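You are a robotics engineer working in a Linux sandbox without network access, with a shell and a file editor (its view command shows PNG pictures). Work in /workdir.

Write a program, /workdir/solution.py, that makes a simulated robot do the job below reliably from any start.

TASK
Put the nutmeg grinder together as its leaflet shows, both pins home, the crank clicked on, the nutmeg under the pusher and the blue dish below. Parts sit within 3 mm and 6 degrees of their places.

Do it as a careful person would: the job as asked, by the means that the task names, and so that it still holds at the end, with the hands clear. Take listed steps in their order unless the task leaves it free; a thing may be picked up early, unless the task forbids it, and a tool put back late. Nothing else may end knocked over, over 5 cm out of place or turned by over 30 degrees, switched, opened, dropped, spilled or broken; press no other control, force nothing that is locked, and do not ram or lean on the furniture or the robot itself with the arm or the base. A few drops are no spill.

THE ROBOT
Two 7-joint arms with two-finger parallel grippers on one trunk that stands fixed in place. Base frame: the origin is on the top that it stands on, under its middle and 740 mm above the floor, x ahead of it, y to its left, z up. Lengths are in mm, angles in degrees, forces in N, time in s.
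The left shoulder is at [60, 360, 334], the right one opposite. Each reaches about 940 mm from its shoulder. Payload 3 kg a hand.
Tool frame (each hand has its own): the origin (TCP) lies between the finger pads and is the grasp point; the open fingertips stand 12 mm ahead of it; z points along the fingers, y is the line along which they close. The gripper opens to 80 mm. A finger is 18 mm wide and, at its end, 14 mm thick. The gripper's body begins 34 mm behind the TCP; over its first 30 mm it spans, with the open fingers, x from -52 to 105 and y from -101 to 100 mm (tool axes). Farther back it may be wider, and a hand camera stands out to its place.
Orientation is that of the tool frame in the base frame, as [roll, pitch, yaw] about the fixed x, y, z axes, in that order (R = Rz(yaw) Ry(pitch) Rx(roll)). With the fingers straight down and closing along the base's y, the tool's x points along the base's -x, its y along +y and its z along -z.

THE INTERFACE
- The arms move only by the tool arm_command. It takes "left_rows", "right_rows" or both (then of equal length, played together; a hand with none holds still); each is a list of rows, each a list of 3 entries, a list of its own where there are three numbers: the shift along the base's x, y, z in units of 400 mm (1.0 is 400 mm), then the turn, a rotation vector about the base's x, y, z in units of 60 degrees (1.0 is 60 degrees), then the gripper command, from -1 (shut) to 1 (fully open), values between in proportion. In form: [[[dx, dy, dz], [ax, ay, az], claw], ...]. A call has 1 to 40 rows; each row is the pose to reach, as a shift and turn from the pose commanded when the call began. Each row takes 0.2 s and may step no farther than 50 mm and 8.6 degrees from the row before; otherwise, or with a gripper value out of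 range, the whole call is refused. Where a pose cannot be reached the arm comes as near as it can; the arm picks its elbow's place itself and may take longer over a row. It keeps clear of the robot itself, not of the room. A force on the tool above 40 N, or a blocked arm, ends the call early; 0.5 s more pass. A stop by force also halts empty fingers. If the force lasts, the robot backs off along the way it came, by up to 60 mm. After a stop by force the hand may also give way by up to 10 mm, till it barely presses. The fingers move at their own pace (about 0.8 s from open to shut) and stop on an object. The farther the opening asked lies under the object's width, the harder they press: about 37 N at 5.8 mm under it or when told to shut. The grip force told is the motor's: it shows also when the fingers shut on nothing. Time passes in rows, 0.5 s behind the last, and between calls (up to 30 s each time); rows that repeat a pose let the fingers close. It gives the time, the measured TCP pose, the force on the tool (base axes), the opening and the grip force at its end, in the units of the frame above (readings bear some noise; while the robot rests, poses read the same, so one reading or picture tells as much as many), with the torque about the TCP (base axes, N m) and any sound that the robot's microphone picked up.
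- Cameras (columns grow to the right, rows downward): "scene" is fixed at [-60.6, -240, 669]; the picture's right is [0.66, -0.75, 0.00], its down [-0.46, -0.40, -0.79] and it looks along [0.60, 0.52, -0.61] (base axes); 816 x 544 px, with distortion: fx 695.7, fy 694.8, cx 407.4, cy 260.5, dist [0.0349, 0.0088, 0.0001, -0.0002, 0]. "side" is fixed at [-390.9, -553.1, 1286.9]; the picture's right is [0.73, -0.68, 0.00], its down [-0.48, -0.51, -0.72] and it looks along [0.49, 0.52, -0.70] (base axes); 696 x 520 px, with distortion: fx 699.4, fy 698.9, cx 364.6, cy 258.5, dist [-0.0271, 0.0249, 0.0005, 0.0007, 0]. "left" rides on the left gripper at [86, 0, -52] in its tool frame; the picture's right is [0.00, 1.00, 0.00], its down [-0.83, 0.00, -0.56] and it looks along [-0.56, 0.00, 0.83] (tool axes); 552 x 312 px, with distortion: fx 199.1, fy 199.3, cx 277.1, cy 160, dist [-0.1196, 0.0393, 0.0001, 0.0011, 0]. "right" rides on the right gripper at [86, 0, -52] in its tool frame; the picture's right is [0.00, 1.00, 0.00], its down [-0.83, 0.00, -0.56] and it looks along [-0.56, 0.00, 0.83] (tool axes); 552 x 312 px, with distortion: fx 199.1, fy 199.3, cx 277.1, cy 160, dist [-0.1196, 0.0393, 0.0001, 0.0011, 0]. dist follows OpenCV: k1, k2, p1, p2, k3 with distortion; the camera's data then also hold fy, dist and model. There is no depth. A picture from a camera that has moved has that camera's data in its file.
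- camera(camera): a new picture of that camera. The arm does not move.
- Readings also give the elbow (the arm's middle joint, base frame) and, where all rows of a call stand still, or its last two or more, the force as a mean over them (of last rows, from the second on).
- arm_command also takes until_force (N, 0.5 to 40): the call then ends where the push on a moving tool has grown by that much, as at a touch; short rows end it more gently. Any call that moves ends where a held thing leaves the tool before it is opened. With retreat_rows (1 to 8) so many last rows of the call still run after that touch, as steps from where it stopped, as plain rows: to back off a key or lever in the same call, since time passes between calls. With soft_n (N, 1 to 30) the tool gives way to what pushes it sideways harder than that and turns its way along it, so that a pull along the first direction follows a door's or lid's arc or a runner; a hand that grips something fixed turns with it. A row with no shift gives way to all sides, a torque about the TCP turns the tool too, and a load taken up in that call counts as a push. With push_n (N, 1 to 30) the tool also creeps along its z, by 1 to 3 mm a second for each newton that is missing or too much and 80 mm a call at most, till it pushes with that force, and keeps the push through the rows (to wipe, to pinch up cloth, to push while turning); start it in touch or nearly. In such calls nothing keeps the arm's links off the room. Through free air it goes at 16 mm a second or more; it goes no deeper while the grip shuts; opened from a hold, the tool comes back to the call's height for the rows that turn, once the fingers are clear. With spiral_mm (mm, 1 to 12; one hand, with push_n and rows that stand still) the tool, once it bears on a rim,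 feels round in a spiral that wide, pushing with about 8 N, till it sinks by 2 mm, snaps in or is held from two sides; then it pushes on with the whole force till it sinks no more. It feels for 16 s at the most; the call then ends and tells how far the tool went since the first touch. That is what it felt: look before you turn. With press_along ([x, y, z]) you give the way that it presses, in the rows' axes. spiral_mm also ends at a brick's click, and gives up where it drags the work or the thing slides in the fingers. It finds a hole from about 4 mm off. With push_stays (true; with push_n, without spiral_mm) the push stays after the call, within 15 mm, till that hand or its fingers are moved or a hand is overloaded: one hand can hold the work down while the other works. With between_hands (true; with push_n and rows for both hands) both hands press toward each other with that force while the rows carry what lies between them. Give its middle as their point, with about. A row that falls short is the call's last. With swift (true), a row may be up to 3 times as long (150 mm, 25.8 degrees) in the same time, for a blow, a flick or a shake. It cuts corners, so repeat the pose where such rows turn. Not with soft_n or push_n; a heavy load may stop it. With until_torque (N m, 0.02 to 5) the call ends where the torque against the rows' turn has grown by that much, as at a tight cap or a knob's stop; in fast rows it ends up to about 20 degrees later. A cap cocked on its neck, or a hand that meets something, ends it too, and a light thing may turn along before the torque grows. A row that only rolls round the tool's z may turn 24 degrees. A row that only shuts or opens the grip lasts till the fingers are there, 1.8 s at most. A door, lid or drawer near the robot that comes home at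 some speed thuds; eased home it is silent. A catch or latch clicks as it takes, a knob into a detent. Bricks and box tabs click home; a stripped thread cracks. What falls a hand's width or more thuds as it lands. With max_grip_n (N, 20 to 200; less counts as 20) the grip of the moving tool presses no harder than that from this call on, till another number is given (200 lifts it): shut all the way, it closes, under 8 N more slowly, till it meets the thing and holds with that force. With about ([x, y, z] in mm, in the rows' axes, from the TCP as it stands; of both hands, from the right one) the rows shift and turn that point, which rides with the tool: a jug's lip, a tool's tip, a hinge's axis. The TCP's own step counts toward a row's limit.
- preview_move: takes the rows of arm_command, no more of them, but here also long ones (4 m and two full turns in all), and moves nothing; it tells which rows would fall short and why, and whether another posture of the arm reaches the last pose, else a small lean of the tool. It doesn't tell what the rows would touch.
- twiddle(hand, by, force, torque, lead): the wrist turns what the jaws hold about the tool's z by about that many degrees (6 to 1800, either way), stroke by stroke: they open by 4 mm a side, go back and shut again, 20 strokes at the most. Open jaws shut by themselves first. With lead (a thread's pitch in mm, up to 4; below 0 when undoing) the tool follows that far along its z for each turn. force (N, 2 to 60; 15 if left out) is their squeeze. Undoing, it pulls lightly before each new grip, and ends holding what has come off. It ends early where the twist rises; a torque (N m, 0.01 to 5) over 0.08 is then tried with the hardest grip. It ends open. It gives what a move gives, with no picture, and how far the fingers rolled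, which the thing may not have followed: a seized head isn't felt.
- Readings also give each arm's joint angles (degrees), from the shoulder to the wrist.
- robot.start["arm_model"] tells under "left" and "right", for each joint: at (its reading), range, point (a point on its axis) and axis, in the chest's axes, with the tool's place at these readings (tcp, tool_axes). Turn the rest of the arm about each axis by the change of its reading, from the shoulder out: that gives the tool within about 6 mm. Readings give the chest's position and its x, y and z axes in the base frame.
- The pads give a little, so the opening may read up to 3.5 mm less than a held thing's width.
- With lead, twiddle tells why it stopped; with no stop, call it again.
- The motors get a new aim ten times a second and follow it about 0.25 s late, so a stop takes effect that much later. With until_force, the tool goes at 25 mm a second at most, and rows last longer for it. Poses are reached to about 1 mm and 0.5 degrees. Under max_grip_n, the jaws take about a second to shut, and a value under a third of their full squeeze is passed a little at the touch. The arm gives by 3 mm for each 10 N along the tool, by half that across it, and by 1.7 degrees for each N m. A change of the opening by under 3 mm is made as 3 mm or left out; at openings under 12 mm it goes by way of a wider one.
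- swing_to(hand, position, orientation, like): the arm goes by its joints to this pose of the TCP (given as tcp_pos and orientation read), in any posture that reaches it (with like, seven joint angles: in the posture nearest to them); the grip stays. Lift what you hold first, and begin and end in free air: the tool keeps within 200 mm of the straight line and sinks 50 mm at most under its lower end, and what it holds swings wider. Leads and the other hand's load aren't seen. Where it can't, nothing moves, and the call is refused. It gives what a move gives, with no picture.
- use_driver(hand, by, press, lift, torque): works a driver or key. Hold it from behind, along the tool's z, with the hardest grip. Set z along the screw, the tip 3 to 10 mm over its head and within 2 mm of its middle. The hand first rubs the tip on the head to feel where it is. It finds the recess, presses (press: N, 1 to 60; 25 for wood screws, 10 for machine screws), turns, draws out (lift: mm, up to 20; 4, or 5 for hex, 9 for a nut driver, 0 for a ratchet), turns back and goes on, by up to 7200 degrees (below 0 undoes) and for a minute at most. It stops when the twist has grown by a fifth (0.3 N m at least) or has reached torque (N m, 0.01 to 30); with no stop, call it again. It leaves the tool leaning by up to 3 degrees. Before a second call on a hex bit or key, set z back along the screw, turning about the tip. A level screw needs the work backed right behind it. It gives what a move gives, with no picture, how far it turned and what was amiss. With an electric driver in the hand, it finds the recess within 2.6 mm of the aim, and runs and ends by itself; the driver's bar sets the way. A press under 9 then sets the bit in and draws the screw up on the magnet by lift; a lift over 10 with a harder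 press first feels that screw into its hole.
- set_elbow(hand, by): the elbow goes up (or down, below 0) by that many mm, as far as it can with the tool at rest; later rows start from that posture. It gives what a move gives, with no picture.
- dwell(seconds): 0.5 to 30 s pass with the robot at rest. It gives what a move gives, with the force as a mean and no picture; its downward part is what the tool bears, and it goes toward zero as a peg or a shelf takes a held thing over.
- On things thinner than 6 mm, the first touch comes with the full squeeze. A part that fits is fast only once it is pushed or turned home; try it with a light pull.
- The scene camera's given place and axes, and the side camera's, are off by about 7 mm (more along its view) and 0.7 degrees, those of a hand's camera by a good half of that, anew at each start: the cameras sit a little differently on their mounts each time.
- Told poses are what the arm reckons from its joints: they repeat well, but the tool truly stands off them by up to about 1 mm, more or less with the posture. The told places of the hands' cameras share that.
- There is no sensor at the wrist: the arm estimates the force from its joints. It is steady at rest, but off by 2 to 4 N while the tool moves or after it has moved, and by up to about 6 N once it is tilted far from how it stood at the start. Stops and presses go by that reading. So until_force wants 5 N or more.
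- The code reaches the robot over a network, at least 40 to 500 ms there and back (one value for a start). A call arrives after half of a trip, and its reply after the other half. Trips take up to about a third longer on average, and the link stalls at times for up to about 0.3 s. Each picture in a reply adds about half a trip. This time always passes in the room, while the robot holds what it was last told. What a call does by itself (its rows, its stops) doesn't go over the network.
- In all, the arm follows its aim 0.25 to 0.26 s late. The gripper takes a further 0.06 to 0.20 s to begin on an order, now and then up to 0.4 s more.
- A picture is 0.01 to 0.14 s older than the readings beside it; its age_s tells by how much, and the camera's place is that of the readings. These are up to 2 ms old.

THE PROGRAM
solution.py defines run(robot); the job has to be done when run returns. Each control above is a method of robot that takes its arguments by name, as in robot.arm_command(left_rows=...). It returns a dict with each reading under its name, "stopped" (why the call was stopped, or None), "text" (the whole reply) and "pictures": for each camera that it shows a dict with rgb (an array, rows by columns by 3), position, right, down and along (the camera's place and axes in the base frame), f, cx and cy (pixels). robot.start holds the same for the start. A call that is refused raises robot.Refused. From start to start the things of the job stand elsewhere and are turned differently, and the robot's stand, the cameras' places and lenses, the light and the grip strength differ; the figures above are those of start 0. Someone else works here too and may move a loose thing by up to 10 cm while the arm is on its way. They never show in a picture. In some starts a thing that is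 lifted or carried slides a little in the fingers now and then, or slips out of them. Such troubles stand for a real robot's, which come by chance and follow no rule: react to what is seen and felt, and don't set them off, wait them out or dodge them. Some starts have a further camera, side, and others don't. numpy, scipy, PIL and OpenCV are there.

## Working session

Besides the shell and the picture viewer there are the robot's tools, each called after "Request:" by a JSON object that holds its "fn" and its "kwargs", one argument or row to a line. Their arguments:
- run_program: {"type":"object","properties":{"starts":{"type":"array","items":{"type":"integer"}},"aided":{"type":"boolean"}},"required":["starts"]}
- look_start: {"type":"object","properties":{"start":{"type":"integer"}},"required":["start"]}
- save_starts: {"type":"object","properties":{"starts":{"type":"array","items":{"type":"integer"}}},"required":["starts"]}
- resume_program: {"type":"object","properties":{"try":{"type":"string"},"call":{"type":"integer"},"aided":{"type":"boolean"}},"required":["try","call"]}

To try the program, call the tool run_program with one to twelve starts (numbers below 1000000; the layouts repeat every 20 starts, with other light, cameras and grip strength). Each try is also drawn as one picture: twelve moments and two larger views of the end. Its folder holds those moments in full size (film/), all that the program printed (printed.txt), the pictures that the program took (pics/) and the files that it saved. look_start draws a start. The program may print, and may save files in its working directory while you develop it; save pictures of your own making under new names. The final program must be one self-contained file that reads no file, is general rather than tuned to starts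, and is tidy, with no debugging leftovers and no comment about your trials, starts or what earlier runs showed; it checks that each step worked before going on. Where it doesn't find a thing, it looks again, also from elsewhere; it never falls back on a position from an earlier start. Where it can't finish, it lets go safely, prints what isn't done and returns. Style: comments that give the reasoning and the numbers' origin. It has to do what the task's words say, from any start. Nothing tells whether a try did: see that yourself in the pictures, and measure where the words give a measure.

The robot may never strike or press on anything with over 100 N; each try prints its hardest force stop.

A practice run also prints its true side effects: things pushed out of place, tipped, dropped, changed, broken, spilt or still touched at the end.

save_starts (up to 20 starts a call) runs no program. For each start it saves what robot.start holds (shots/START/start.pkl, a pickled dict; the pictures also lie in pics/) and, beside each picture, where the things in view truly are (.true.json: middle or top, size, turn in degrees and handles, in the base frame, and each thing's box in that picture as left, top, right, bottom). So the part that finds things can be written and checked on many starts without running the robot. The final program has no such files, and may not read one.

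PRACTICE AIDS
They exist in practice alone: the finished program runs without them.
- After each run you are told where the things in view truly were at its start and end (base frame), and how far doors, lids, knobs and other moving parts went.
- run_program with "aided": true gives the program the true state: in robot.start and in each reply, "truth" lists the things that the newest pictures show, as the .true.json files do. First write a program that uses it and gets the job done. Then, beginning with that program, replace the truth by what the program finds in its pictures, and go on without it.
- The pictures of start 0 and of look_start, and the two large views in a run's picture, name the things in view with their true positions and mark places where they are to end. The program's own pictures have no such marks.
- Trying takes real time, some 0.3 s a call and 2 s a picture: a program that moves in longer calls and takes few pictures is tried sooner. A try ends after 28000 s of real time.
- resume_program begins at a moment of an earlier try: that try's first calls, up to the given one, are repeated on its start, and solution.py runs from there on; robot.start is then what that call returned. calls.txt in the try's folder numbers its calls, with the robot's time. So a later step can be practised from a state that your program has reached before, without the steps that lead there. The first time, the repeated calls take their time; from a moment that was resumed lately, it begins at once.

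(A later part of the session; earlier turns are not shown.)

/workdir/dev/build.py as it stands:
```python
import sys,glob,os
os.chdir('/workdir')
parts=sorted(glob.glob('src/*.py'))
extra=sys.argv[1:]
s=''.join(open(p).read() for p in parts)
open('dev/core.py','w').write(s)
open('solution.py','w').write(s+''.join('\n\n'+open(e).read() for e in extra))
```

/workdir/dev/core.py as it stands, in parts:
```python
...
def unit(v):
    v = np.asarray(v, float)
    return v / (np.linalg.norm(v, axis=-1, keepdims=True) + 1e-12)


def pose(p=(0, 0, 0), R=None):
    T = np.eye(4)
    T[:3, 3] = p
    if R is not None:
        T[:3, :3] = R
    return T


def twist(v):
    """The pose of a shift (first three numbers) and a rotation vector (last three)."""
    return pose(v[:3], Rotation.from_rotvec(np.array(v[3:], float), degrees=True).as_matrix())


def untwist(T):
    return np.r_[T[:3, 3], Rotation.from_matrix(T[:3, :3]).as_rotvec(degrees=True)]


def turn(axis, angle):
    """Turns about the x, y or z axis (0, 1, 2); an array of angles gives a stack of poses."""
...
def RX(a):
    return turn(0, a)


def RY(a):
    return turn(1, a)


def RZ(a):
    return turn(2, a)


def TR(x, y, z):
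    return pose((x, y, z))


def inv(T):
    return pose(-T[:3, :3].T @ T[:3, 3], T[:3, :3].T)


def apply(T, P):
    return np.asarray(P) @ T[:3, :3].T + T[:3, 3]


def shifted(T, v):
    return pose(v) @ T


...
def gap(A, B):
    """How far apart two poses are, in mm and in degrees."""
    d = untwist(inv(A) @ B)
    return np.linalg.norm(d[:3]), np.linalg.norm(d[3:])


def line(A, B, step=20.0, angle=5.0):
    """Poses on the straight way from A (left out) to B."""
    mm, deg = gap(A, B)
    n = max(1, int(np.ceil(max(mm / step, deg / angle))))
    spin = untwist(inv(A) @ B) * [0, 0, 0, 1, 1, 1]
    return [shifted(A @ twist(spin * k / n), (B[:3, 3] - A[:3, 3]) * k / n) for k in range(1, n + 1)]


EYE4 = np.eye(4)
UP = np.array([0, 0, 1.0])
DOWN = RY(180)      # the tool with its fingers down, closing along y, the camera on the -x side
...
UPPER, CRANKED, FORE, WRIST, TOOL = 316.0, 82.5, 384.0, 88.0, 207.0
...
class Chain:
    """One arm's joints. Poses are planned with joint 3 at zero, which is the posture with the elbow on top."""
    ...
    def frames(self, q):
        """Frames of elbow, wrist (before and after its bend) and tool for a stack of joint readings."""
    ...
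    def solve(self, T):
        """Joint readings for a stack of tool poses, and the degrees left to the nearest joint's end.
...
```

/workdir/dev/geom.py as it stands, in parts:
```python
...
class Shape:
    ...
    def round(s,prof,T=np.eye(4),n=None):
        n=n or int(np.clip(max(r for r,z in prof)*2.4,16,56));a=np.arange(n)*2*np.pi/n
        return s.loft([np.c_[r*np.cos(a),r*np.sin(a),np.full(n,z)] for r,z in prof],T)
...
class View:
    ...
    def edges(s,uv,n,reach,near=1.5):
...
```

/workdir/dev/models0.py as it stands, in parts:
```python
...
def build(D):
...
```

```bash
cd /workdir; cat > src/b_parts.py <<'EOF'


# ---------------------------------------------------------------------------
# The parts. Sizes were measured in close-up pictures; they are those of the edges as a camera sees
# them, which bevels draw in by some tenths of a mm.
# ---------------------------------------------------------------------------


class Shape:
    """A thing's surface (what it hides), its edges (what is seen of it) and its bulk (what may be hit)."""

    def __init__(self):
        self.tri = np.zeros((0, 3, 3))
        self.edges = np.zeros((0, 13))      # point, direction, the two faces' normals, whether it is sharp
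        self.solids = []                    # pose, half sizes, whether it is round about its z

    def loft(self, rings, T=EYE4):
        """Joins rings of points by faces. The rings run up the outside and down the inside."""
        G = np.array([apply(T, ring) for ring in rings])
        H = np.roll(G, -1, 1)
        N = unit(np.cross(H[1:] - G[:-1], G[1:] - H[:-1]))
        tri = np.concatenate([np.stack([G[:-1], H[:-1], H[1:]], 2), np.stack([G[:-1], H[1:], G[1:]], 2)])
        tri = tri.reshape(-1, 3, 3)
        area = np.linalg.norm(np.cross(tri[:, 1] - tri[:, 0], tri[:, 2] - tri[:, 0]), axis=1)
        self.tri = np.vstack([self.tri, tri[area > 1e-6]])
        for i in range(len(G) - 1):
            for j in range(G.shape[1]):
                self.edge(G[i, j], G[i + 1, j], N[i, j], N[i, j - 1])
                if i:
                    self.edge(G[i, j], H[i, j], N[i - 1, j], N[i, j])
        return self

    def edge(self, a, b, n1, n2, sharp=False):
        length = np.linalg.norm(b - a)
        if length > 0.3:
            n = max(1, int(round(length / 2.5)))
            points = a + (np.arange(n)[:, None] + 0.5) / n * (b - a)
            rest = np.r_[(b - a) / length, n1, n2, sharp or n1 @ n2 < 0.8]
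            self.edges = np.vstack([self.edges, np.c_[points, np.tile(rest, (n, 1))]])

    def turned(self, profile, T=EYE4, sides=32):
        a = np.arange(sides) * 2 * np.pi / sides
        return self.loft([np.c_[r * np.cos(a), r * np.sin(a), z + 0 * a] for r, z in profile], T)

    def square(self, profile, T=EYE4):
        return self.loft([[[r, r, z], [-r, r, z], [-r, -r, z], [r, -r, z]] for r, z in profile], T)

    def block(self, low, high):
        middle, half = (np.array(high) + low) / 2, (np.array(high) - low) / 2
        return self.square([(0, -1), (1, -1), (1, 1), (0, 1)], pose(middle, np.diag(half)))

    def plate(self, x, y, z, corner):
        a = np.radians(np.arange(24) % 6 * 18 + np.arange(24) // 6 * 90)
        mid = np.radians(45 + np.arange(24) // 6 * 90)
        rim = np.c_[np.sign(np.cos(mid)) * (x - corner) + corner * np.cos(a),
                    np.sign(np.sin(mid)) * (y - corner) + corner * np.sin(a)]
        return self.loft([np.c_[rim * k, h + 0 * a] for k, h in ((0, 0), (1, 0), (1, z), (0, z))])

    def ball(self, r, T):
        return self.turned([(r * np.sin(a), -r * np.cos(a)) for a in np.linspace(0, np.pi, 11)], T, 20)

    def hole(self, r, T):
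        """The rim of a hole in a flat face."""
        sides = max(12, int(r * 2.4))
        a = np.arange(sides + 1) * 2 * np.pi / sides
        P = apply(T, np.c_[np.cos(a), np.sin(a), 0 * a] * r / np.cos(np.pi / sides))
        for i in range(sides):
            self.edge(P[i], P[i + 1], T[:3, 2], T[:3, 2], True)
        return self

    def cross_holes(self, x, half, z):
        return self.hole(3.35, TR(x, half, z) @ RX(-90)).hole(3.35, TR(x, -half, z) @ RX(90))

    def bulk(self, half, T, is_round=False):
        self.solids.append((T, np.array(half, float), is_round))
        return self


SOCKET_X, RECESS_X = -34.0, 32.0        # along the base, from its middle
AXLE_Z = 52.8                           # the drum's axis over the housing's foot


def make_shapes():
    """Standing parts have their origin under their middle; pin, drum and crank have their axis along z."""
    s = {name: Shape() for name in ("base", "column", "housing", "pin", "drum", "crank", "chute", "nutmeg",
                                    "pusher", "dish", "rest", "leaflet")}
    (s["base"].plate(74.8, 51.7, 15.4, 10)
     .square([(21.85, 14), (21.85, 38.4), (15.6, 38.4), (15.6, 14)], TR(SOCKET_X, 0, 0))
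     .cross_holes(SOCKET_X, 21.85, 28.8).hole(23.6, TR(RECESS_X, 0, 15.5))
     .bulk((75, 52, 8), TR(0, 0, 8)).bulk((22, 22, 12), TR(SOCKET_X, 0, 27)))
    (s["column"].square([(0, 0), (14.8, 0), (14.8, 79), (0, 79)])
     .cross_holes(0, 14.8, 12.7).cross_holes(0, 14.8, 66.8).bulk((15, 15, 40), TR(0, 0, 40)))
    axle = TR(0, 0, AXLE_Z) @ RY(90)
    (s["housing"].square([(0, 0), (21.9, 0), (21.9, 26), (0, 26)]).cross_holes(0, 21.9, 10.5)
     .square([(22.6, 68), (22.6, 92.4), (18.6, 92.4), (18.6, 81), (0, 81)])
     .turned([(0, -28.8), (28.1, -28.8), (28.1, 24.8), (23.5, 24.8), (23.5, -25), (0, -25)], axle, 48)
     .hole(8.2, axle @ TR(0, 0, -28.8) @ RY(180))
     .bulk((22.6, 22.6, 46.5), TR(0, 0, 46.5)).bulk((28.2, 28.2, 27), axle @ TR(0, 0, -2), True))
    # The pin's origin lies in its head's inner face.
    (s["pin"].square([(0, -19.5), (8.95, -19.5), (8.95, 0), (0, 0)])
     .turned([(3, 0), (3, 48), (1.8, 51), (0, 51)], sides=16)
     .bulk((9, 9, 10), TR(0, 0, -10)).bulk((3, 3, 26), TR(0, 0, 26), True))
    # The drum's origin lies in its rim's outer face.
    (s["drum"].turned([(0, 60), (20.1, 60), (20.1, 0), (25.25, 0), (25.25, 5.7), (22.7, 5.7), (22.7, 64.4),
                       (0, 64.4)], sides=48).turned([(7.5, 64.4), (7.5, 86.2), (6.2, 87.7), (0, 87.7)], sides=20)
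     .bulk((25.4, 25.4, 3), TR(0, 0, 3), True).bulk((23, 23, 32.5), TR(0, 0, 32.5), True)
     .bulk((7.5, 7.5, 12), TR(0, 0, 76), True))
    # The crank's origin lies in its hub's closed end; its arm runs along x.
    (s["crank"].turned([(0, 0), (14, 0), (14, 22), (8.1, 22), (8.1, 5), (0, 5)])
     .block((10, -7.6, 0), (62.8, 7.6, 4.6)).ball(13.8, TR(55.5, 0, -14))
     .bulk((14, 14, 11), TR(0, 0, 11), True).bulk((27, 8, 2.5), TR(36, 0, 2.5))
     .bulk((14, 14, 13), TR(56, 0, -13), True))
    (s["chute"].square([(14.5, 0), (17.9, 0), (17.9, 41.3), (14.5, 41.3), (14.5, 0)])
     .bulk((18, 18, 21), TR(0, 0, 21)))
    s["nutmeg"].ball(10.9, TR(0, 0, 11)).bulk((11, 11, 11), TR(0, 0, 11), True)
    (s["pusher"].square([(0, 0), (13.75, 0), (13.75, 36.3), (0, 36.3)])
     .turned([(7.7, 36), (7.7, 41), (11.45, 44.2), (11.45, 55.7), (7, 59.9), (0, 59.9)], sides=24)
     .bulk((14, 14, 19), TR(0, 0, 19)).bulk((12, 12, 12), TR(0, 0, 48), True))
    (s["dish"].turned([(0, 0), (20.7, 0), (28.1, 23.4), (26.1, 23.4), (18.7, 2), (0, 2)], sides=48)
     .bulk((28, 28, 12), TR(0, 0, 12), True))
    s["rest"].plate(125, 55, 10, 8).bulk((125, 55, 5), TR(0, 0, 5))
    # The leaflet's origin is the middle of its foot edge. It leans back by 30 degrees, and the wall
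    # stands behind its prop.
    (s["leaflet"].block((-210, 0, 0), (210, 2, 306))
     .bulk((212, 60, 155), RX(-30) @ TR(0, 60, 153)).bulk((900, 100, 900), TR(0, 295, 0)))
    s["leaflet"].tri = apply(RX(-30), s["leaflet"].tri)
    s["leaflet"].edges = np.c_[(s["leaflet"].edges[:, :12].reshape(-1, 4, 3) @ RX(-30)[:3, :3].T).reshape(-1, 12),
                               s["leaflet"].edges[:, 12]]
    s["pin1"] = s["pin2"] = s["pin"]
    return s


SHAPES = make_shapes()


def finger_shape(width):
    """What the fingers may hide in their hand's picture, in the tool frame, drawn a little too large."""
    shape = Shape()
    for side in (1, -1):
        shape.loft([[[x, side * (width / 2 + y), z] for x, y in ((h, b), (-h, b), (-h, a), (h, a))][::side]
                    for h, a, b, z in ((0, 12, 12, -45), (14, 1, 30, -45), (11.5, -1, 17, -10), (11, -1, 15, 14),
                                       (0, 7, 7, 14))])
    return shape
EOF
cat > src/d_space.py <<'EOF'


# ---------------------------------------------------------------------------
# Clearance: the moving arm is a set of balls, what it may hit a set of blocks and cylinders
# ---------------------------------------------------------------------------


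def skin(low, high, step, margin):
    """Balls of radius `margin` all over a block's surface."""
    axes = [np.linspace(a, b, int(np.ceil(abs(b - a) / step)) + 1) for a, b in zip(low, high)]
    P = np.stack(np.meshgrid(*axes), -1).reshape(-1, 3)
    P = P[(np.isclose(P, low) | np.isclose(P, high)).any(1)]
    return np.c_[P, np.full(len(P), margin)]


def rod(a, b, radius, n):
    return np.c_[np.linspace(a, b, n), np.full(n, radius)]


def placed(T, balls):
    """Balls as they lie at each pose of a stack."""
    P = balls[:, :3] @ np.swapaxes(T[..., :3, :3], -1, -2) + T[..., None, :3, 3]
    return np.concatenate([P, np.broadcast_to(balls[:, 3:], P.shape[:-1] + (1,))], -1)


# The gripper's body narrows toward the fingers; the camera stands out on its +x side. Each keeps 4 mm of air.
HAND = np.vstack([skin((-22, -101, -60), (22, 101, -34), 13, 4), rod((0, -78, -78), (0, 78, -78), 37, 9),
                  skin((64, -21, -72), (105, 21, -34), 14, 4), rod((30, 0, -95), (70, 0, -65), 16, 4),
                  rod((0, 0, -120), (0, 0, -150), 52, 2), rod((30, 30, -135), (-30, 30, -135), 50, 3),
                  rod((30, -30, -135), (-30, -30, -135), 50, 3)])
WRIST_LINK = np.vstack([rod((-WRIST, 0, 50), (-WRIST, 0, -35), 58, 3), rod((-WRIST, 0, 0), (0, 0, 0), 62, 3)])
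FOREARM = np.vstack([rod((0, 0, -270), (0, 0, 0), 68, 6), rod((0, -65, -90), (0, -65, 0), 55, 3),
                     rod((0, 65, -90), (0, 65, 0), 55, 3)])
ELBOW = np.vstack([rod((0, -50, 0), (0, 50, 0), 72, 3), rod((-CRANKED, 0, -150), (-CRANKED, 0, -60), 70, 2)])


def finger_balls(width):
    """Fingers are 18 mm wide and 14 mm thick at the tip, and thicker toward the body."""
    half = np.vstack([skin((-9, width / 2, -8), (9, width / 2 + 14, 12), 7, 1),
                      skin((-10, width / 2 + 4, -34), (10, width / 2 + 24, -18), 10, 1.5)])
    return np.vstack([half, half * [1, -1, 1, 1]])


def load_balls(name, T):
    """A carried part, T being its pose in the tool frame."""
    return np.vstack([placed(T @ S, skin(-half, half, 14, 1)) for S, half, _ in SHAPES[name].solids])


def solids_of(places, but=()):
    return [(T @ S, half, is_round) for name, T in places.items() if name not in but
            for S, half, is_round in SHAPES[name].solids]


def distance(balls, solids, far=40.0):
    """The least distance (`far` at most) from each set of balls in a stack to the solids and the table."""
    least = np.minimum((balls[..., 2] - balls[..., 3]).min(-1), far)
    low = (balls[..., :3] - balls[..., 3:]).min(-2) - far
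    high = (balls[..., :3] + balls[..., 3:]).max(-2) + far
    for T, half, is_round in solids:
        extent = np.abs(T[:3, :3]) @ half
        near = np.nonzero(((low < T[:3, 3] + extent) & (high > T[:3, 3] - extent)).all(-1))[0]
        if len(near):
            P = np.abs((balls[near, :, :3] - T[:3, 3]) @ T[:3, :3])
            if is_round:
                P[..., 0], P[..., 1] = np.hypot(P[..., 0], P[..., 1]), 0
            P -= half
            d = np.linalg.norm(np.maximum(P, 0), axis=-1) + np.minimum(P.max(-1), 0) - balls[near, :, 3]
            least[near] = np.minimum(least[near], d.min(-1))
    return least
EOF
cat > src/e_vision.py <<'EOF'


# ---------------------------------------------------------------------------
# Seeing: the parts' edges are drawn into pictures, and poses are moved till they lie on the edges there
# ---------------------------------------------------------------------------


def hidden(P, tri):
    """Which points lie over 1 mm behind one of the triangles; both are given in the camera's frame."""
    a, b, c = tri[:, 0], tri[:, 1], tri[:, 2]
    n = np.cross(b - a, c - a)
    depth = (n * a).sum(1)
    a, b, c, n, depth = (v[depth < 0] for v in (a, b, c, n, depth))
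    Q = P - unit(P)
    inside = (Q @ np.cross(a, b).T <= 0) & (Q @ np.cross(b, c).T <= 0) & (Q @ np.cross(c, a).T <= 0)
    return (inside & (Q @ n.T < depth)).any(1)


class Mount:
    """How far a camera sits off its told place, and how well that is known."""

    def __init__(self, mm, degrees):
        self.fix = np.zeros(6)
        self.kept = np.zeros(6)
        self.weight = np.diag(1 / np.array([mm, mm, 2 * mm, degrees, degrees, degrees]) ** 2)


class View:
    """A picture with its camera. One from a hand also knows the tool's pose and the fingers' opening."""

    def __init__(self, picture, mount, tool=None, width=0.0):
        axes = np.stack([picture["right"], picture["down"], picture["along"]], 1)
        self.told = pose(picture["position"], Rotation.from_matrix(axes).as_matrix())
        self.mount, self.tool, self.width = mount, tool, width
        self.own = np.zeros(6)      # what this picture alone is off by, as the arm is in this posture
        self.f = np.array([picture["f"], picture.get("fy", picture["f"])])
        self.c = np.array([picture["cx"], picture["cy"]])
        self.dist = np.array(picture.get("dist", np.zeros(5)), float)
        self.rgb = np.asarray(picture["rgb"])
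        self.size = np.array(self.rgb.shape[1::-1])
        self.image = cv2.GaussianBlur(self.rgb.astype(np.float32), (0, 0), 0.6)
        self.fingers = [] if tool is None else [(finger_shape(width), tool)]

    @property
    def T(self):
        return self.told @ twist(self.mount.fix + self.own)

    def pixels(self, Q):
        """Where points in the camera's frame lie in the picture."""
        z = np.maximum(Q[..., 2], 1e-3)
        x, y = np.clip(Q[..., 0] / z, -3, 3), np.clip(Q[..., 1] / z, -3, 3)
        k1, k2, p1, p2, k3 = self.dist
        r2 = x * x + y * y
        g = 1 + r2 * (k1 + r2 * (k2 + r2 * k3))
        return np.stack([x * g + 2 * p1 * x * y + p2 * (r2 + 2 * x * x),
                         y * g + p1 * (r2 + 2 * y * y) + 2 * p2 * x * y], -1) * self.f + self.c

    def outline(self, shape, T, others=()):
        """The edge points of a shape that show: in its frame, in the picture, and the way across each."""
        to_camera = inv(self.T)
        C, e = to_camera @ T, shape.edges
        Q = apply(C, e[:, :3])
        sight = unit(inv(C)[:3, 3] - e[:, :3])
        face1, face2 = (e[:, 6:9] * sight).sum(1), (e[:, 9:12] * sight).sum(1)
        shows = ((face1 > 0) != (face2 > 0)) | ((e[:, 12] > 0) & (np.maximum(face1, face2) > 0.1))
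        uv = self.pixels(Q)
        i = np.nonzero(shows & (Q[:, 2] > 20) & (uv > 3).all(1) & (uv < self.size - 4).all(1))[0]
        for other, S in [(shape, T), *self.fingers, *others]:
            if len(i):
                tri = apply(to_camera @ S, other.tri)
                corners = self.pixels(tri.reshape(-1, 3))
                k = ((uv[i] > corners.min(0) - 3) & (uv[i] < corners.max(0) + 3)).all(1)
                if k.any():
                    k[k] = hidden(Q[i[k]], tri)
                    i = i[~k]
        along = unit(self.pixels(Q[i] + 0.5 * e[i, 3:6] @ C[:3, :3].T) - uv[i])
        return e[i, :3], uv[i], np.c_[-along[:, 1], along[:, 0]]

    def profiles(self, uv, across, span):
        """The colour's change across each edge point, every half pixel: as it is, and evened for brightness."""
        steps = np.arange(-span - 0.5, span + 0.51, 0.5)
        colour = 0
        for aside in (-1, 0, 1):
            X = (uv + aside * across[:, ::-1] * [1, -1])[:, None] + across[:, None] * steps[:, None]
            X = X.astype(np.float32)
            colour = colour + cv2.remap(self.image, X[..., 0], X[..., 1], cv2.INTER_CUBIC,
                                        borderMode=cv2.BORDER_REPLICATE) / 3
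        raw = np.linalg.norm(colour[:, 2:] - colour[:, :-2], axis=2)
        return steps[1:-1], raw, raw * np.sqrt(100 / (np.abs(colour[:, 1:-1]).mean(2) + 10))

    def match(self, uv, across, reach, near):
        """How far the picture's edge lies from each point, and the weight of that finding.

        Single points would snap to the wrong one of two close edges, so the whole outline first votes
        on a common shift of up to `reach` pixels; each point then takes the edge `near` that."""
        steps, raw, strength = self.profiles(uv, across, reach + 2 * near + 0.5)
        rows, voted = np.arange(len(uv)), np.zeros(len(uv))
        if reach:
            shifts = np.mgrid[-reach:reach + 0.1:0.5, -reach:reach + 0.1:0.5].reshape(2, -1)
            shifts = shifts[:, np.hypot(*shifts) <= reach]
            at = np.rint((across @ shifts - steps[0]) * 2).astype(int)
            votes = (strength / (strength + 10))[rows[:, None], at].sum(0)
            voted = across @ shifts[:, (votes * (1 - 0.1 * (np.hypot(*shifts) / reach) ** 2)).argmax()]
        before, top, after = raw[:, :-2], raw[:, 1:-1], raw[:, 2:]
        steps, strength = steps[1:-1], strength[:, 1:-1]
        peak = (top > before) & (top >= after) & (strength > 2)
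        j = (peak * np.minimum(strength, 25) ** 0.7 * np.exp(-0.5 * ((steps - voted[:, None]) / near) ** 2)).argmax(1)
        before, top, after, peak, strength = (v[rows, j] for v in (before, top, after, peak, strength))
        offset = steps[j] + 0.25 * (before - after) / np.minimum(before - 2 * top + after, -1e-6)
        weight = peak * strength / (strength + 6) / (1 + ((offset - voted) / near) ** 2) ** 2
        return np.where(peak, offset, 0), weight


class Body:
    """Parts that move as one in a fit. `sigma` tells how far (mm, degrees) it may lie from T along and
    about the axes of `axes`; 0 fixes it. With `held`, poses are given in the tool frame."""

    def __init__(self, parts, T, sigma, axes=EYE4, held=False):
        self.parts, self.start, self.axes, self.held = parts, T, axes, held
        self.weight = 1 / np.maximum(np.array(sigma, float), 1e-4) ** 2
        self.move = np.zeros(6)
        self.score, self.points, self.spread = 0.0, 0, np.array(sigma, float)

    @property
    def T(self):
        return self.start @ self.axes @ twist(self.move) @ inv(self.axes)

    def seen_from(self, view):
        return view.tool @ self.T if self.held else self.T


# Errors of neighbouring edge points go together, so each counts as if it were 1.5 pixels unsure.
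PIXEL_WEIGHT = 1 / 1.5 ** 2
# From posture to posture the told tool pose is off by some tenths of a mm.
POSTURE_WEIGHT = 1 / np.array([0.25, 0.25, 0.25, 0.05, 0.05, 0.05]) ** 2
FINE = ((0, 1.5), (0, 1.0), (0, 1.0))


def fit(bodies, views, reaches=(4, 2), screens=(), learn=False):
    """Moves bodies, and camera mounts as far as they are unsure, till the edges agree (Gauss-Newton).

    `screens` are further things that may hide them. With `learn`, the mounts keep what was found."""
    mounts = list({id(v.mount): v.mount for v in views}.values())
    items = bodies + mounts + views
    at = {id(item): np.arange(6) + 6 * k for k, item in enumerate(items)}
    for reach, near in [(r, 1.5) for r in reaches] + list(FINE):
        H, g = np.zeros((6 * len(items),) * 2), np.zeros(6 * len(items))
        for body in bodies:
            body.score, body.points = 0.0, 0
        for view in views:
            shown = [(body, SHAPES[name], body.seen_from(view) @ S) for body in bodies for name, S in body.parts]
            for body in bodies:
                found = [(T, *view.outline(shape, T, [s[1:] for s in shown if s[2] is not T] + list(screens)))
                         for owner, shape, T in shown if owner is body]
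                if sum(len(f[1]) for f in found) < 8:
                    continue
                W = np.vstack([apply(T, P) for T, P, _, _ in found])
                uv, across = np.vstack([f[2] for f in found]), np.vstack([f[3] for f in found])
                offset, weight = view.match(uv, across, reach, near)
                body.score += weight.sum()
                body.points += len(weight)
                camera, frame = view.T, body.seen_from(view) @ body.axes
                Q = apply(inv(camera), W)
                G = np.stack([((view.pixels(Q + 0.01 * d) - uv) * across).sum(1) / 0.01 for d in np.eye(3)], 1)
                by_camera = -np.c_[G, np.radians(np.cross(Q, G))]
                G = G @ camera[:3, :3].T @ frame[:3, :3]
                by_body = np.c_[G, np.radians(np.cross(apply(inv(frame), W), G))]
                # A held part rides with the camera, so the arm's error does not move it in the picture.
                J = np.c_[by_body, by_camera, by_camera]
                k = np.r_[at[id(body)], at[id(view.mount)], at[id(view)]]
                H[np.ix_(k, k)] += J.T @ (J * weight[:, None]) * PIXEL_WEIGHT
                g[k] += J.T @ (weight * offset) * PIXEL_WEIGHT
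        priors = ([(np.diag(b.weight), b.move) for b in bodies] + [(m.weight, m.fix - m.kept) for m in mounts]
                  + [(np.diag(POSTURE_WEIGHT), v.own) for v in views])
        for item, (weight, value) in zip(items, priors):
            H[np.ix_(at[id(item)], at[id(item)])] += weight
            g[at[id(item)]] -= weight @ value
        unsure = np.linalg.inv(H)
        step = unsure @ g
        for item, value in zip(items, [b.move for b in bodies] + [m.fix for m in mounts] + [v.own for v in views]):
            value += step[at[id(item)]]
    for body in bodies:
        body.score /= max(body.points, 1)
        body.spread = np.sqrt(np.diag(unsure)[at[id(body)]])
    for mount in mounts:
        if learn:
            mount.kept, mount.weight = mount.fix.copy(), np.linalg.inv(unsure[np.ix_(at[id(mount)], at[id(mount)])])
EOF
cat > src/g_arm.py <<'EOF'


# ---------------------------------------------------------------------------
# Moving an arm
# ---------------------------------------------------------------------------


class Trouble(Exception):
    """A step did not work; the text says what was seen or felt."""


JOINT_ROOM = 5.0        # degrees that every planned pose keeps from the joints' ends


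class Arm:
    def __init__(self, job, hand):
        self.job, self.robot, self.hand = job, job.robot, hand
        self.chain = Chain(self.robot.start, hand)
        self.mount = Mount(4.0, 0.5)        # the hand cameras' errors as the robot's description gives them
        self.opening = 80.0                 # what the fingers were last told
        self.load, self.grip = None, None   # the part in the hand, and its pose in the tool frame
        self.other = None

    def read(self, what):
        return np.array(self.job.reply[self.hand + "_" + what], float)

    @property
    def T(self):
        return pose(self.read("tcp_pos"), Rotation.from_euler("xyz", self.read("orientation"), degrees=True).as_matrix())

    @property
    def width(self):
        return float(self.read("width"))

    def force(self):
        key = "mean force" if self.hand + "_mean force" in self.job.reply else "ft_force"
        return self.read(key)

    def rows(self, poses, opening=None, **options):
        """Runs through poses in one call. They count from the pose as it reads, so a steady sag drops out."""
        self.opening = self.opening if opening is None else float(np.clip(opening, 0, 80))
        now, rows = self.T, []
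        for T in poses:
            spin = untwist(T @ inv(now))[3:]
            rows.append([((T[:3, 3] - now[:3, 3]) / 400).tolist(), (spin / 60).tolist(), self.opening / 40 - 1])
        return self.job.call("arm_command", **{self.hand + "_rows": rows}, **options)

    def follow(self, poses, opening=None):
        """Runs through poses in free air, and makes sure that it got there."""
        while poses:
            now = self.T
            # A call's turn is one rotation vector, which has to stay well under half a turn.
            n = next((k for k, T in enumerate(poses[:38]) if k and gap(now, T)[1] > 150), min(len(poses), 38))
            piece, poses = poses[:n], poses[n:]
            reply = self.rows(line(now, piece[0], 45, 8) + piece[1:], opening)
            if reply["stopped"] or gap(self.T, piece[-1])[0] > 8:
                raise Trouble(f"the {self.hand} arm did not get where it was sent ({reply['stopped']})")
            self.tidy_elbow()

    def move(self, T, step=20.0, opening=None):
        self.follow(line(self.T, T, step), opening)

    def settle(self, T):
        """Takes out what a move left of its error."""
        for _ in range(2):
            mm, degrees = gap(self.T, T)
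            if mm > 0.25 or degrees > 0.15:
                self.rows(line(self.T, T, 5) + [T])

    def fingers(self, opening, **options):
        self.rows([self.T] * 2, opening, **options)
        for _ in range(4):
            before = self.width
            self.rows([self.T])
            if abs(self.width - before) < 0.3:
                break

    def push(self, way, length, force, step=3.0):
        """Goes up to `length` along `way` till the push has grown by `force`; tells whether it touched."""
        now = self.T
        reply = self.rows(line(now, shifted(now, way * length), max(step, length / 38)), until_force=force)
        return bool(reply["stopped"])

    def tidy_elbow(self):
        """The arm lets its elbow drift aside; the plans, and the room to the wall, count on it on top."""
        q, room = self.chain.solve(self.T)
        if room[0] > 0 and np.linalg.norm(self.chain.frames(q[0])[0][:3, 3] - self.read("elbow")) > 60:
            self.job.call("set_elbow", hand=self.hand, by=100)

    def look(self):
        reply = self.job.call("camera", camera=self.hand)
        return View(reply["pictures"][self.hand], self.mount, self.T, self.width)

    def links(self, q):
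        elbow, fore, wrist, _ = self.chain.frames(q)
        return np.concatenate([placed(elbow, ELBOW), placed(fore, FOREARM), placed(wrist, WRIST_LINK)], -2)

    def pedestals(self):
        """Both arms' fixed feet, as they measure in the pictures."""
        return [(pose(arm.chain.shoulder * [1, 1, 0] + [0, 0, z]), np.array([r, r, h]), True)
                for arm in (self, self.other) for r, z, h in ((85, 30, 30), (70, 170, 170))]

    def as_solids(self, q=None):
        """This arm as something that the other may hit."""
        q = self.read("joint angles") if q is None else q
        tool = self.chain.frames(q)[3]
        balls = [(pose(b[:3]), np.full(3, b[3]), True) for b in self.links(q)]
        return balls + [(tool @ TR(0, 0, -80), np.array([32, 104, 46]), False),
                        (tool @ TR(70, 0, -65), np.array([38, 22, 32]), False),
                        (tool @ TR(0, 0, -11), np.array([11, 60, 23]), False),
                        (tool @ TR(0, 0, -140), np.array([75, 75, 30]), True)]

    def clearance(self, q, width, solids, extra=None, far=40.0):
        """Air (mm, beyond the margins) between the arm in each posture and the solids."""
        tool = self.chain.frames(q)[3]
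        hand = placed(tool, np.vstack([HAND, finger_balls(width)] + ([] if extra is None else [extra])))
        return np.minimum(distance(hand, solids + self.pedestals(), far), distance(self.links(q), solids, far))

    def rate(self, poses, width, solids, extra=None):
        """Joint room and clearance for each of many poses; the clearance is -99 where none is reached."""
        q, room = self.chain.solve(poses)
        air = np.full(len(q), -99.0)
        ok = np.nonzero(room > JOINT_ROOM)[0]
        for k in range(0, len(ok), 200):
            air[ok[k:k + 200]] = self.clearance(q[ok[k:k + 200]], width, solids, extra)
        return room, air

    def travel(self, T, opening=None):
        """Goes to a pose by a way that keeps clear of all that is known, straight in the joints if it can."""
        solids = solids_of(self.job.places, but=[self.load]) + self.other.as_solids()
        width = self.width if self.load or opening is None else max(self.width, opening)
        load = load_balls(self.load, self.grip) if self.load else None
        (first, last), room = self.chain.solve([self.T, T])
        if room[1] < 0:
            raise Trouble(f"the {self.hand} arm cannot reach its next pose")
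        if room[0] < -10:
            first = self.read("joint angles")
        ends = self.clearance(np.array([first, last]), width, solids, load)

        def stretch(a, b):
            n = int(np.abs(b - a).max() / 2.5) + 2
            return np.linspace(a, b, n)

        def is_clear(way):
            # 15 mm of air on the way; near its ends no more than they have themselves.
            q = np.vstack([stretch(a, b) for a, b in zip(way, way[1:])])
            P = self.chain.frames(q)[3][:, :3, 3]
            wanted = np.minimum.reduce([np.full(len(q), 15.0),
                                        ends[0] - 1 + 0.15 * np.linalg.norm(P - P[0], axis=1),
                                        ends[1] - 1 + 0.15 * np.linalg.norm(P - P[-1], axis=1)])
            return all((self.clearance(q[k::4], width, solids, load, 16) >= wanted[k::4]).all()
                       for k in (2, 0, 1, 3) if len(q) > k)

        for way in self.ways(first, last):
            if is_clear(way):
                poses = self.chain.frames(np.vstack([stretch(a, b)[1:] for a, b in zip(way, way[1:])]))[3]
                return self.follow(thinned(self.T, list(poses[:-1]) + [T], 25 if self.load else 40), opening)
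        raise Trouble(f"the {self.hand} arm finds no clear way")

    def ways(self, first, last):
        """Ways in the joints: the straight one, then over the top, then by random postures; short ones first."""
        yield [first, last]

        def raised(q, by):
            # Leaning the upper arm back and opening the elbow lifts the hand and hardly tilts it.
            q = q + by * np.array([0, -1.0, 0, 0, 0, 1.0, 0])
            return np.clip(q, self.chain.limits[:, 0] + JOINT_ROOM, self.chain.limits[:, 1] - JOINT_ROOM)

        for by in (6, 12, 20, 30):
            yield [first, raised((first + last) / 2, by), last]
            yield [first, raised(first, by), raised(last, by), last]
        dice = np.random.default_rng(0)
        for k in range(240):
            spread = np.array([1, 1, 0, 1, 1, 1, 2]) * (5 + k / 8)
            vias = [first + (last - first) * t + dice.normal(size=7) * spread for t in np.sort(dice.random(1 + k % 2))]
            yield [first] + [raised(q, 12) for q in vias] + [last]


def thinned(start, poses, step):
    """As few of the poses as keep each row within `step` mm and 7 degrees."""
    kept = [start]
    for before, T in zip([start] + poses, poses):
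        mm, degrees = gap(kept[-1], T)
        if (mm > step or degrees > 7) and before is not kept[-1]:
            kept += line(kept[-1], before, step, 7)
    return kept[1:] + line(kept[-1], poses[-1], step, 7)
EOF
cat > dev/aid.py <<'EOF'
def truth_places(things):
    out={};pins=[]
    for t in things:
        c=np.array(t['centre']);n=t['name'];y=t['yaw']
        if 'pin' in n:pins.append(TR(*c)@RZ(y)@RX(-90)@TR(0,0,-15.8))
        elif 'grating' in n:out['drum']=TR(*c)@RZ(y-20)@RY(90)@TR(0,0,-44)
        elif 'crank' in n:out['crank']=TR(*c)@RZ(y+180)@RX(90)@TR(-28,0,2)
        elif 'leaflet' in n:out['leaflet']=TR(c[0],c[1],0)@RZ(y)@TR(0,-96.5,0)
        else:
            for k in('base','column','housing','chute','pusher','dish','nutmeg','rest'):
                if k in n:out[k]=TR(c[0],c[1],0)@RZ(y)
    for k,T in zip(('pin1','pin2'),sorted(pins,key=lambda T:T[0,3])):out[k]=T
    return out
def fmt(T):
    return f"{np.round(T[:3,3],1).tolist()} {np.round(Rotation.from_matrix(T[:3,:3]).as_euler('xyz',degrees=True),1).tolist()}"
def overlay(v,things,z=2):
    im=cv2.resize(v.rgb[:,:,::-1],None,fx=z,fy=z,interpolation=cv2.INTER_CUBIC)
    for i,(sh,T) in enumerate(things):
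        P,uv,n=v.outline(sh,T,[t for j,t in enumerate(things) if j!=i])
        for u in (uv+.5)*z-.5:cv2.circle(im,(int(round(u[0])),int(round(u[1]))),1 if z>1 else 0,(0,255,0),-1)
    return im
EOF
cat > dev/exp1.py <<'EOF'
import pickle
CAM=TR(86,0,-52)@pose(R=Rotation.from_matrix(np.array([[0,1,0],[-.8278,0,-.5611],[-.5611,0,.8278]]).T).as_matrix())
def lean(az,tilt): return RZ(az)@RY(tilt)@DOWN
STAND=(8,8,0,0,0,8)
class Job:
    def __init__(s,robot):
        s.robot=robot;s.reply=robot.start;s.places=truth_places(robot.start['truth']) if 'truth' in robot.start else {}
        s.L=Arm(s,'left');s.R=Arm(s,'right');s.L.other=s.R;s.R.other=s.L;s.log=[]
    def call(s,m,**k):
        r=getattr(s.robot,m)(**k)
        if 'left_tcp_pos' in r:s.reply=r
        if r['stopped']:print('   stop:',r['stopped'])
        for key in r:
            if 'sound' in key or 'short' in key:print('   ',key,r[key])
        return r
    def look(s,a,tag=''):
        v=a.look();s.log.append((tag,dict(position=v.told[:3,3],right=v.told[:3,0],down=v.told[:3,1],along=v.told[:3,2],f=v.f[0],fy=v.f[1],cx=v.c[0],cy=v.c[1],dist=v.dist,rgb=v.rgb),v.tool,v.width,dict(s.places),a.load,a.grip,a.mount.fix.copy()));return v
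    def st(s,a,tag): print(tag,fmt(a.T),'F',a.force().round(1),'w',a.width,'q',a.read('joint angles').round())
    def calibrate(s):
        L=s.L;c=s.places['base'][:3,3]+[-20,-60,0];vs=[]
        for az,t in((0,10),(-80,10),(-150,10),(70,0),(0,35)):
            T=lean(az,t);T[:3,3]=c-(T@CAM)[:3,2]*260-(T@CAM)[:3,3]
            try:L.travel(T)
            except Trouble as e:print(e);continue
            vs.append(s.look(L,'cal'))
        names=['base','column','housing','chute','pusher','dish','pin1','pin2','drum','crank']
        B=[Body([(n,EYE4)],s.places[n],(3,3,0,0,0,2) if n in names[:6] else (2,2,2,2,2,2)) for n in names]
        fit(B,vs,(12,8,4,2),learn=True);print('mount',L.mount.fix.round(2))
        for n,b in zip(names,B):print(n,fmt(b.T),round(b.score,2));s.places[n]=b.T
    def pick(s,a,n,G,opening):
        T=s.places[n]@G;a.travel(T@TR(0,0,-50),opening);v=s.look(a,'pre '+n)
        b=Body([(n,EYE4)],s.places[n],(1,1,0,0,0,1) if abs(s.places[n][2,2])>.9 else (.7,)*6);fit([b],[v],(2,),[(SHAPES[k],T) for k,T in s.places.items() if k!=n]);print('pre',n,b.move.round(2),round(b.score,2));s.places[n]=b.T
        T=s.places[n]@G;a.move(T,10);a.settle(T);a.fingers(0);s.st(a,'grip '+n)
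        a.load=n;a.grip=inv(G);a.move(shifted(a.T,[0,0,40]),8);s.st(a,'lifted')
    def put(s,a,n,P,way,length,tgt,force=10,over=4):
        a.travel(shifted(P@inv(a.grip),-way*(length+25)));T=shifted(P@inv(a.grip),-way*(length+4));a.move(T,10);a.settle(T);v=s.look(a,'put '+n)
        h=Body([(n,EYE4)],a.grip,(1,.3,1,.3,1,.3),axes=inv(a.grip),held=True)
        t=Body([(k,inv(s.places['base'])@s.places[k]) for k in tgt],s.places['base'],(1,1,0,0,0,.5))
        fit([h,t],[v],(3,2));print('put',n,'held',h.move.round(2),round(h.score,2),'target',t.move.round(2),round(t.score,2),v.own.round(2))
        D=t.T@inv(s.places['base']);P=D@P;a.grip=h.T
        for k in tgt:s.places[k]=D@s.places[k]
        T=shifted(P@inv(a.grip),-way*(length+4));a.settle(T);s.st(a,'before')
        a.push(way,length+4+over,force);s.st(a,'pushed');print('  off',((a.T@a.grip)[:3,3]-P[:3,3]).round(2));s.look(a,'in '+n);s.places[n]=P
    def release(s,a,opening,back=50):
        a.fingers(opening);a.load=None;a.move(a.T@TR(0,0,-back),10);s.look(a,'after')
def run(robot):
    j=Job(robot);L=j.L;P=j.places
    try:
        j.calibrate()
        def col():return P['base']@TR(SOCKET_X,0,0)
        j.pick(L,'column',TR(0,0,70)@lean(0,20),60);j.put(L,'column',col()@TR(0,0,16),-UP,23,['base']);j.release(L,60)
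        G=RX(90)@TR(0,-15,6)@lean(-90,55)
        j.pick(L,'pin1',G,45);j.put(L,'pin1',col()@TR(0,-22,29)@RX(-90),col()[:3,1],51,['base','column'],15);j.release(L,45)
        j.pick(L,'housing',TR(0,0,85)@lean(0,25),75);j.put(L,'housing',col()@TR(0,0,72.5),-UP,24,['base','column']);j.release(L,75)
        j.pick(L,'pin2',G,45);j.put(L,'pin2',col()@TR(0,-22,83)@RX(-90),col()[:3,1],51,['base','column','housing'],15);j.release(L,45)
        robot.camera(camera='scene')
    finally:
        pickle.dump(j.log,open('log.pkl','wb'))
EOF
python3 dev/build.py dev/aid.py dev/exp1.py; python3 -c "import solution"
```

```text
(no output)
```

Request:
{"fn": "run_program", "kwargs": {
  "starts": [0],
  "aided": true
}}

```text
start 0: the program crashed; ended at 54 s after 34 calls; force stops 1, the hardest at 43 N; side effects: grater column is still touched; picture: runs/005_start0/film.png
truly, at the start (base frame, mm): iron grinder base middle [438.0, 352.0, 20.0], turned 0.0 degrees; square column middle [305.0, 348.0, 40.0], turned 3.0 degrees; lock pin middle [385.0, 148.0, 19.0], turned 11.0 degrees; grinder housing middle [184.0, 179.0, 47.0], turned -108.0 degrees; lock pin middle [434.0, 157.0, 19.0], turned 11.0 degrees; grating drum middle [505.0, 185.0, 39.0], turned -149.0 degrees; feed chute middle [656.0, 302.0, 21.0], turned 90.0 degrees; round nutmeg middle [228.0, 291.0, 11.0], turned 177.0 degrees; wooden pusher middle [355.0, 443.0, 30.0], turned 177.0 degrees; blue catch dish middle [568.0, 309.0, 12.0], turned -136.0 degrees; red grinder crank middle [265.0, 178.0, 14.0], turned -90.0 degrees; grinder leaflet middle [452.0, 581.0, 133.0], turned 0.0 degrees; drum rest middle [446.0, 174.0, 11.0], turned 11.0 degrees
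truly, at the end (base frame, mm): iron grinder base middle [438.0, 352.0, 20.0], turned 0.0 degrees; square column middle [404.0, 353.0, 56.0], turned 0.0 degrees; lock pin middle [385.0, 148.0, 19.0], turned 11.0 degrees; grinder housing middle [184.0, 179.0, 47.0], turned -108.0 degrees; lock pin middle [434.0, 157.0, 19.0], turned 11.0 degrees; grating drum middle [505.0, 185.0, 39.0], turned -149.0 degrees; feed chute middle [656.0, 302.0, 21.0], turned 90.0 degrees; round nutmeg middle [228.0, 291.0, 11.0], turned 177.0 degrees; wooden pusher middle [355.0, 443.0, 30.0], turned 177.0 degrees; blue catch dish middle [568.0, 309.0, 12.0], turned -136.0 degrees; red grinder crank middle [265.0, 178.0, 14.0], turned -90.0 degrees; drum rest middle [446.0, 174.0, 11.0], turned 11.0 degrees; grinder leaflet middle [452.0, 581.0, 133.0], turned 0.0 degrees
 177.2] 0.49
dish [567.7, 309.9, 0.0] [0.0, 0.0, -136.0] 0.44
pin1 [387.5, 131.2, 16.9] [-93.1, 0.3, 10.8] 0.45
pin2 [436.2, 142.4, 19.0] [-88.2, 0.1, 12.1] 0.56
drum [547.9, 193.5, 38.1] [171.9, 89.9, 2.7] 0.59
crank [266.3, 150.9, 14.2] [90.7, 0.1, 89.9] 0.56
pre column [ 0.2   0.15  0.   -0.    0.    0.28] 0.51
grip column [304.4, 349.4, 69.5] [-180.0, -20.4, -176.2] F [-0.5 -1.7  0.3] w 30.0 q [-12.  -2.  14. 170.   5.  32.   2.]
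lifted [304.5, 349.1, 109.6] [-180.0, -20.4, -176.3] F [-0.4 -0.2 -1.6] w 30.0 q [-10. -12.  13. 170.   7.  42.  -0.]
put column held [ 0.82  0.32 -0.37  0.01 -0.63  0.08] 0.73 target [ 0.41 -0.06  0.    0.   -0.    0.11] 0.5 [-0.22 -0.01  0.08  0.01 -0.01  0.01]
before [404.5, 351.9, 112.1] [-180.0, -20.6, -179.8] F [-1.3 -1.1 -1.3] w 30.0 q [-12.   2.  13. 152.   0.  46.   1.]
   stop: stopped in row 11 (left hand): the force on the tool changed by as much as was asked; the commanded pose now lies on the row's line, as far along as the tool got
pushed [404.7, 352.3, 85.5] [179.9, -20.6, -179.8] F [-1.8 -1.4  0.4] w 30.0 q [-12.   7.  12. 152.  -2.  42.   2.]
  off [0.13 0.36 0.14]
   stop: stopped in row 6 (left hand): the force on the tool passed its limit at 43 N (the readings are from after the stop); the commanded pose is now the measured one
Traceback (most recent call last):
  File "solution.py", line 836, in run
    j.pick(L,'pin1',G,45);j.put(L,'pin1',col()@TR(0,-22,29)@RX(-90),col()[:3,1],51,['base','column'],15);j.release(L,45)
    ~~~~~~^^^^^^^^^^^^^^^
  File "solution.py", line 814, in pick
    T=s.places[n]@G;a.travel(T@TR(0,0,-50),opening);v=s.look(a,'pre '+n)
                    ~~~~~~~~^^^^^^^^^^^^^^^^^^^^^^^
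  File "solution.py", line 729, in travel
    return self.follow(thinned(self.T, list(poses[:-1]) + [T], 25 if self.load else 40), opening)
           ~~~~~~~~~~~^^^^^^^^^^^^^^^^^^^^^^^^^^^^^^^^^^^^^^^^^^^^^^^^^^^^^^^^^^^^^^^^^^^^^^^^^^^
  File "solution.py", line 629, in follow
    raise Trouble(f"the {self.hand} arm did not get where it was sent ({reply['stopped']})")
<run_path>.Trouble: the left arm did not get where it was sent (stopped in row 6 (left hand): the force on the tool passed its limit at 43 N (the readings are from after the stop); the commanded pose is now the measured one)
```

```bash
cd /workdir; head -12 runs/005_start0/printed.txt | cut -c1-200; tail -8 runs/005_start0/calls.txt; ls runs/005_start0/film; python3 -c "
import cv2,glob,numpy as np
f=sorted(glob.glob('runs/005_start0/film/*'))
ims=[cv2.imread(x) for x in f[-4:]];print(f[-4:],[i.shape for i in ims])
cv2.imwrite('pics/a.png',np.hstack([cv2.resize(i,(600,400)) for i in ims[1:]]))"
```

```text
mount [-0.58 -2.01  4.06  0.1   0.23  0.1 ]
base [437.6, 352.4, -0.0] [-0.0, 0.0, -0.0] 0.67
column [304.4, 348.8, -0.0] [0.0, 0.0, 3.4] 0.51
housing [182.2, 177.0, 0.0] [-0.0, 0.0, -107.4] 0.52
chute [655.8, 302.6, -0.0] [0.0, -0.0, 89.5] 0.6
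pusher [354.7, 443.3, 0.0] [-0.0, -0.0, 177.2] 0.49
dish [567.7, 309.9, 0.0] [0.0, 0.0, -136.0] 0.44
pin1 [387.5, 131.2, 16.9] [-93.1, 0.3, 10.8] 0.45
pin2 [436.2, 142.4, 19.0] [-88.2, 0.1, 12.1] 0.56
drum [547.9, 193.5, 38.1] [171.9, 89.9, 2.7] 0.59
crank [266.3, 150.9, 14.2] [90.7, 0.1, 89.9] 0.56
pre column [ 0.2   0.15  0.   -0.    0.    0.28] 0.51
27 42.7 s arm_command
28 45.5 s arm_command
29 45.6 s camera
30 47.0 s arm_command
31 47.8 s arm_command
32 49.6 s arm_command
33 49.6 s camera
34 53.7 s arm_command
00_0s.png
01_7s.png
02_17s.png
03_17s.png
04_25s.png
05_31s.png
06_37s.png
07_43s.png
08_48s.png
09_48s.png
10_54s.png
11_54s.png
['runs/005_start0/film/08_48s.png', 'runs/005_start0/film/09_48s.png', 'runs/005_start0/film/10_54s.png', 'runs/005_start0/film/11_54s.png'] [(400, 640, 3), (400, 640, 3), (400, 640, 3), (400, 640, 3)]
```

View /workdir/pics/a.png

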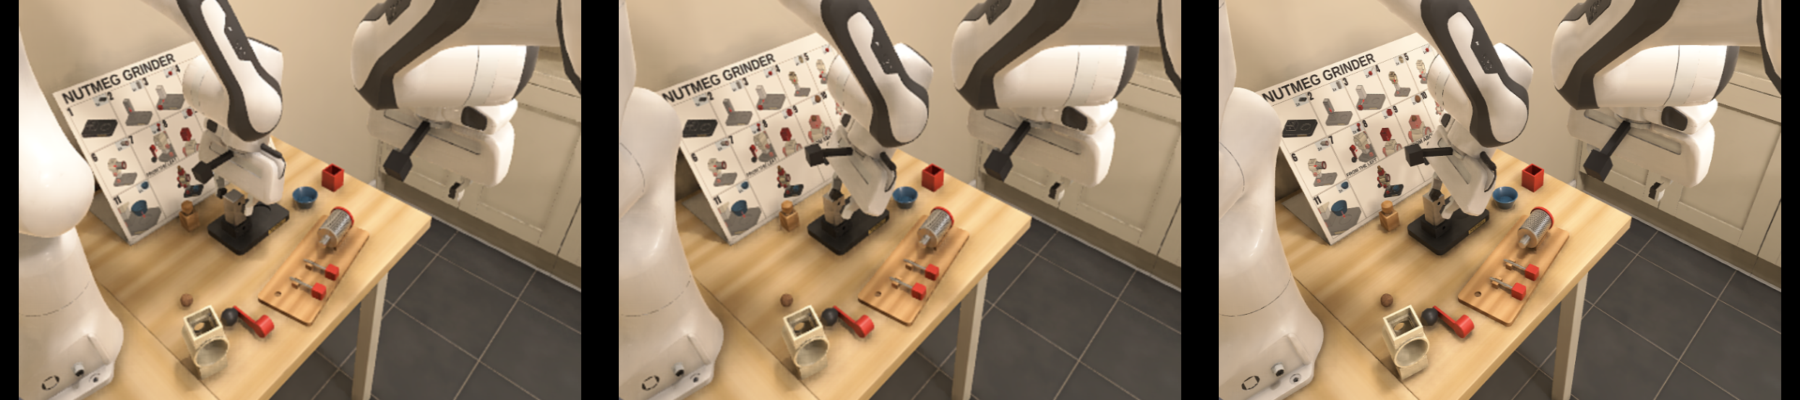

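```bash
cd /workdir; cat > dev/t3.py <<'EOF'
import sys;sys.path.insert(0,'/workdir')
from solution import *
import json
s=pickle.load(open('/workdir/shots/0/start.pkl','rb'));s['truth']=json.load(open('/workdir/shots/0/pics/000_scene.true.json'))['things']
class Rb: start=s
j=Job(Rb);L=j.L;P=j.places
G=RX(90)@TR(0,-15,6)@lean(-90,55)
T=P['pin1']@G
for X in(T,T@TR(0,0,-50)):
    q,r=L.chain.solve(X);print(fmt(X),q.round(),r)
    print(L.clearance(q,45,solids_of(P)),L.clearance(q,45,j.R.as_solids()),L.clearance(q,45,[]))
EOF
python3 dev/t3.py
```

```text
[390.9, 117.8, 25.0] [-180.0, -55.0, 101.0] [[ 47.  38.  -0. 117. -26.  76. -13.]] [56.81902799]
[-0.26193259] [-55.21397658] [9.73806741]
[398.7, 77.6, 53.7] [-180.0, -55.0, 101.0] [[ 50.  39.  -0. 111. -24.  83. -15.]] [60.45103792]
[31.13580979] [-71.28212948] [38.42309714]
```

```bash
cd /workdir; python3 -c "
import cv2,numpy as np
ims=[cv2.resize(cv2.imread(f'shots/{i}/pics/000_side.png'),(400,300),interpolation=cv2.INTER_AREA) for i in (1,2,3,4,6,7,9,11,14,16,17,19)]
cv2.imwrite('pics/a.png',np.vstack([np.hstack(ims[k:k+4]) for k in (0,4,8)]))"
```

```text
(no output)
```

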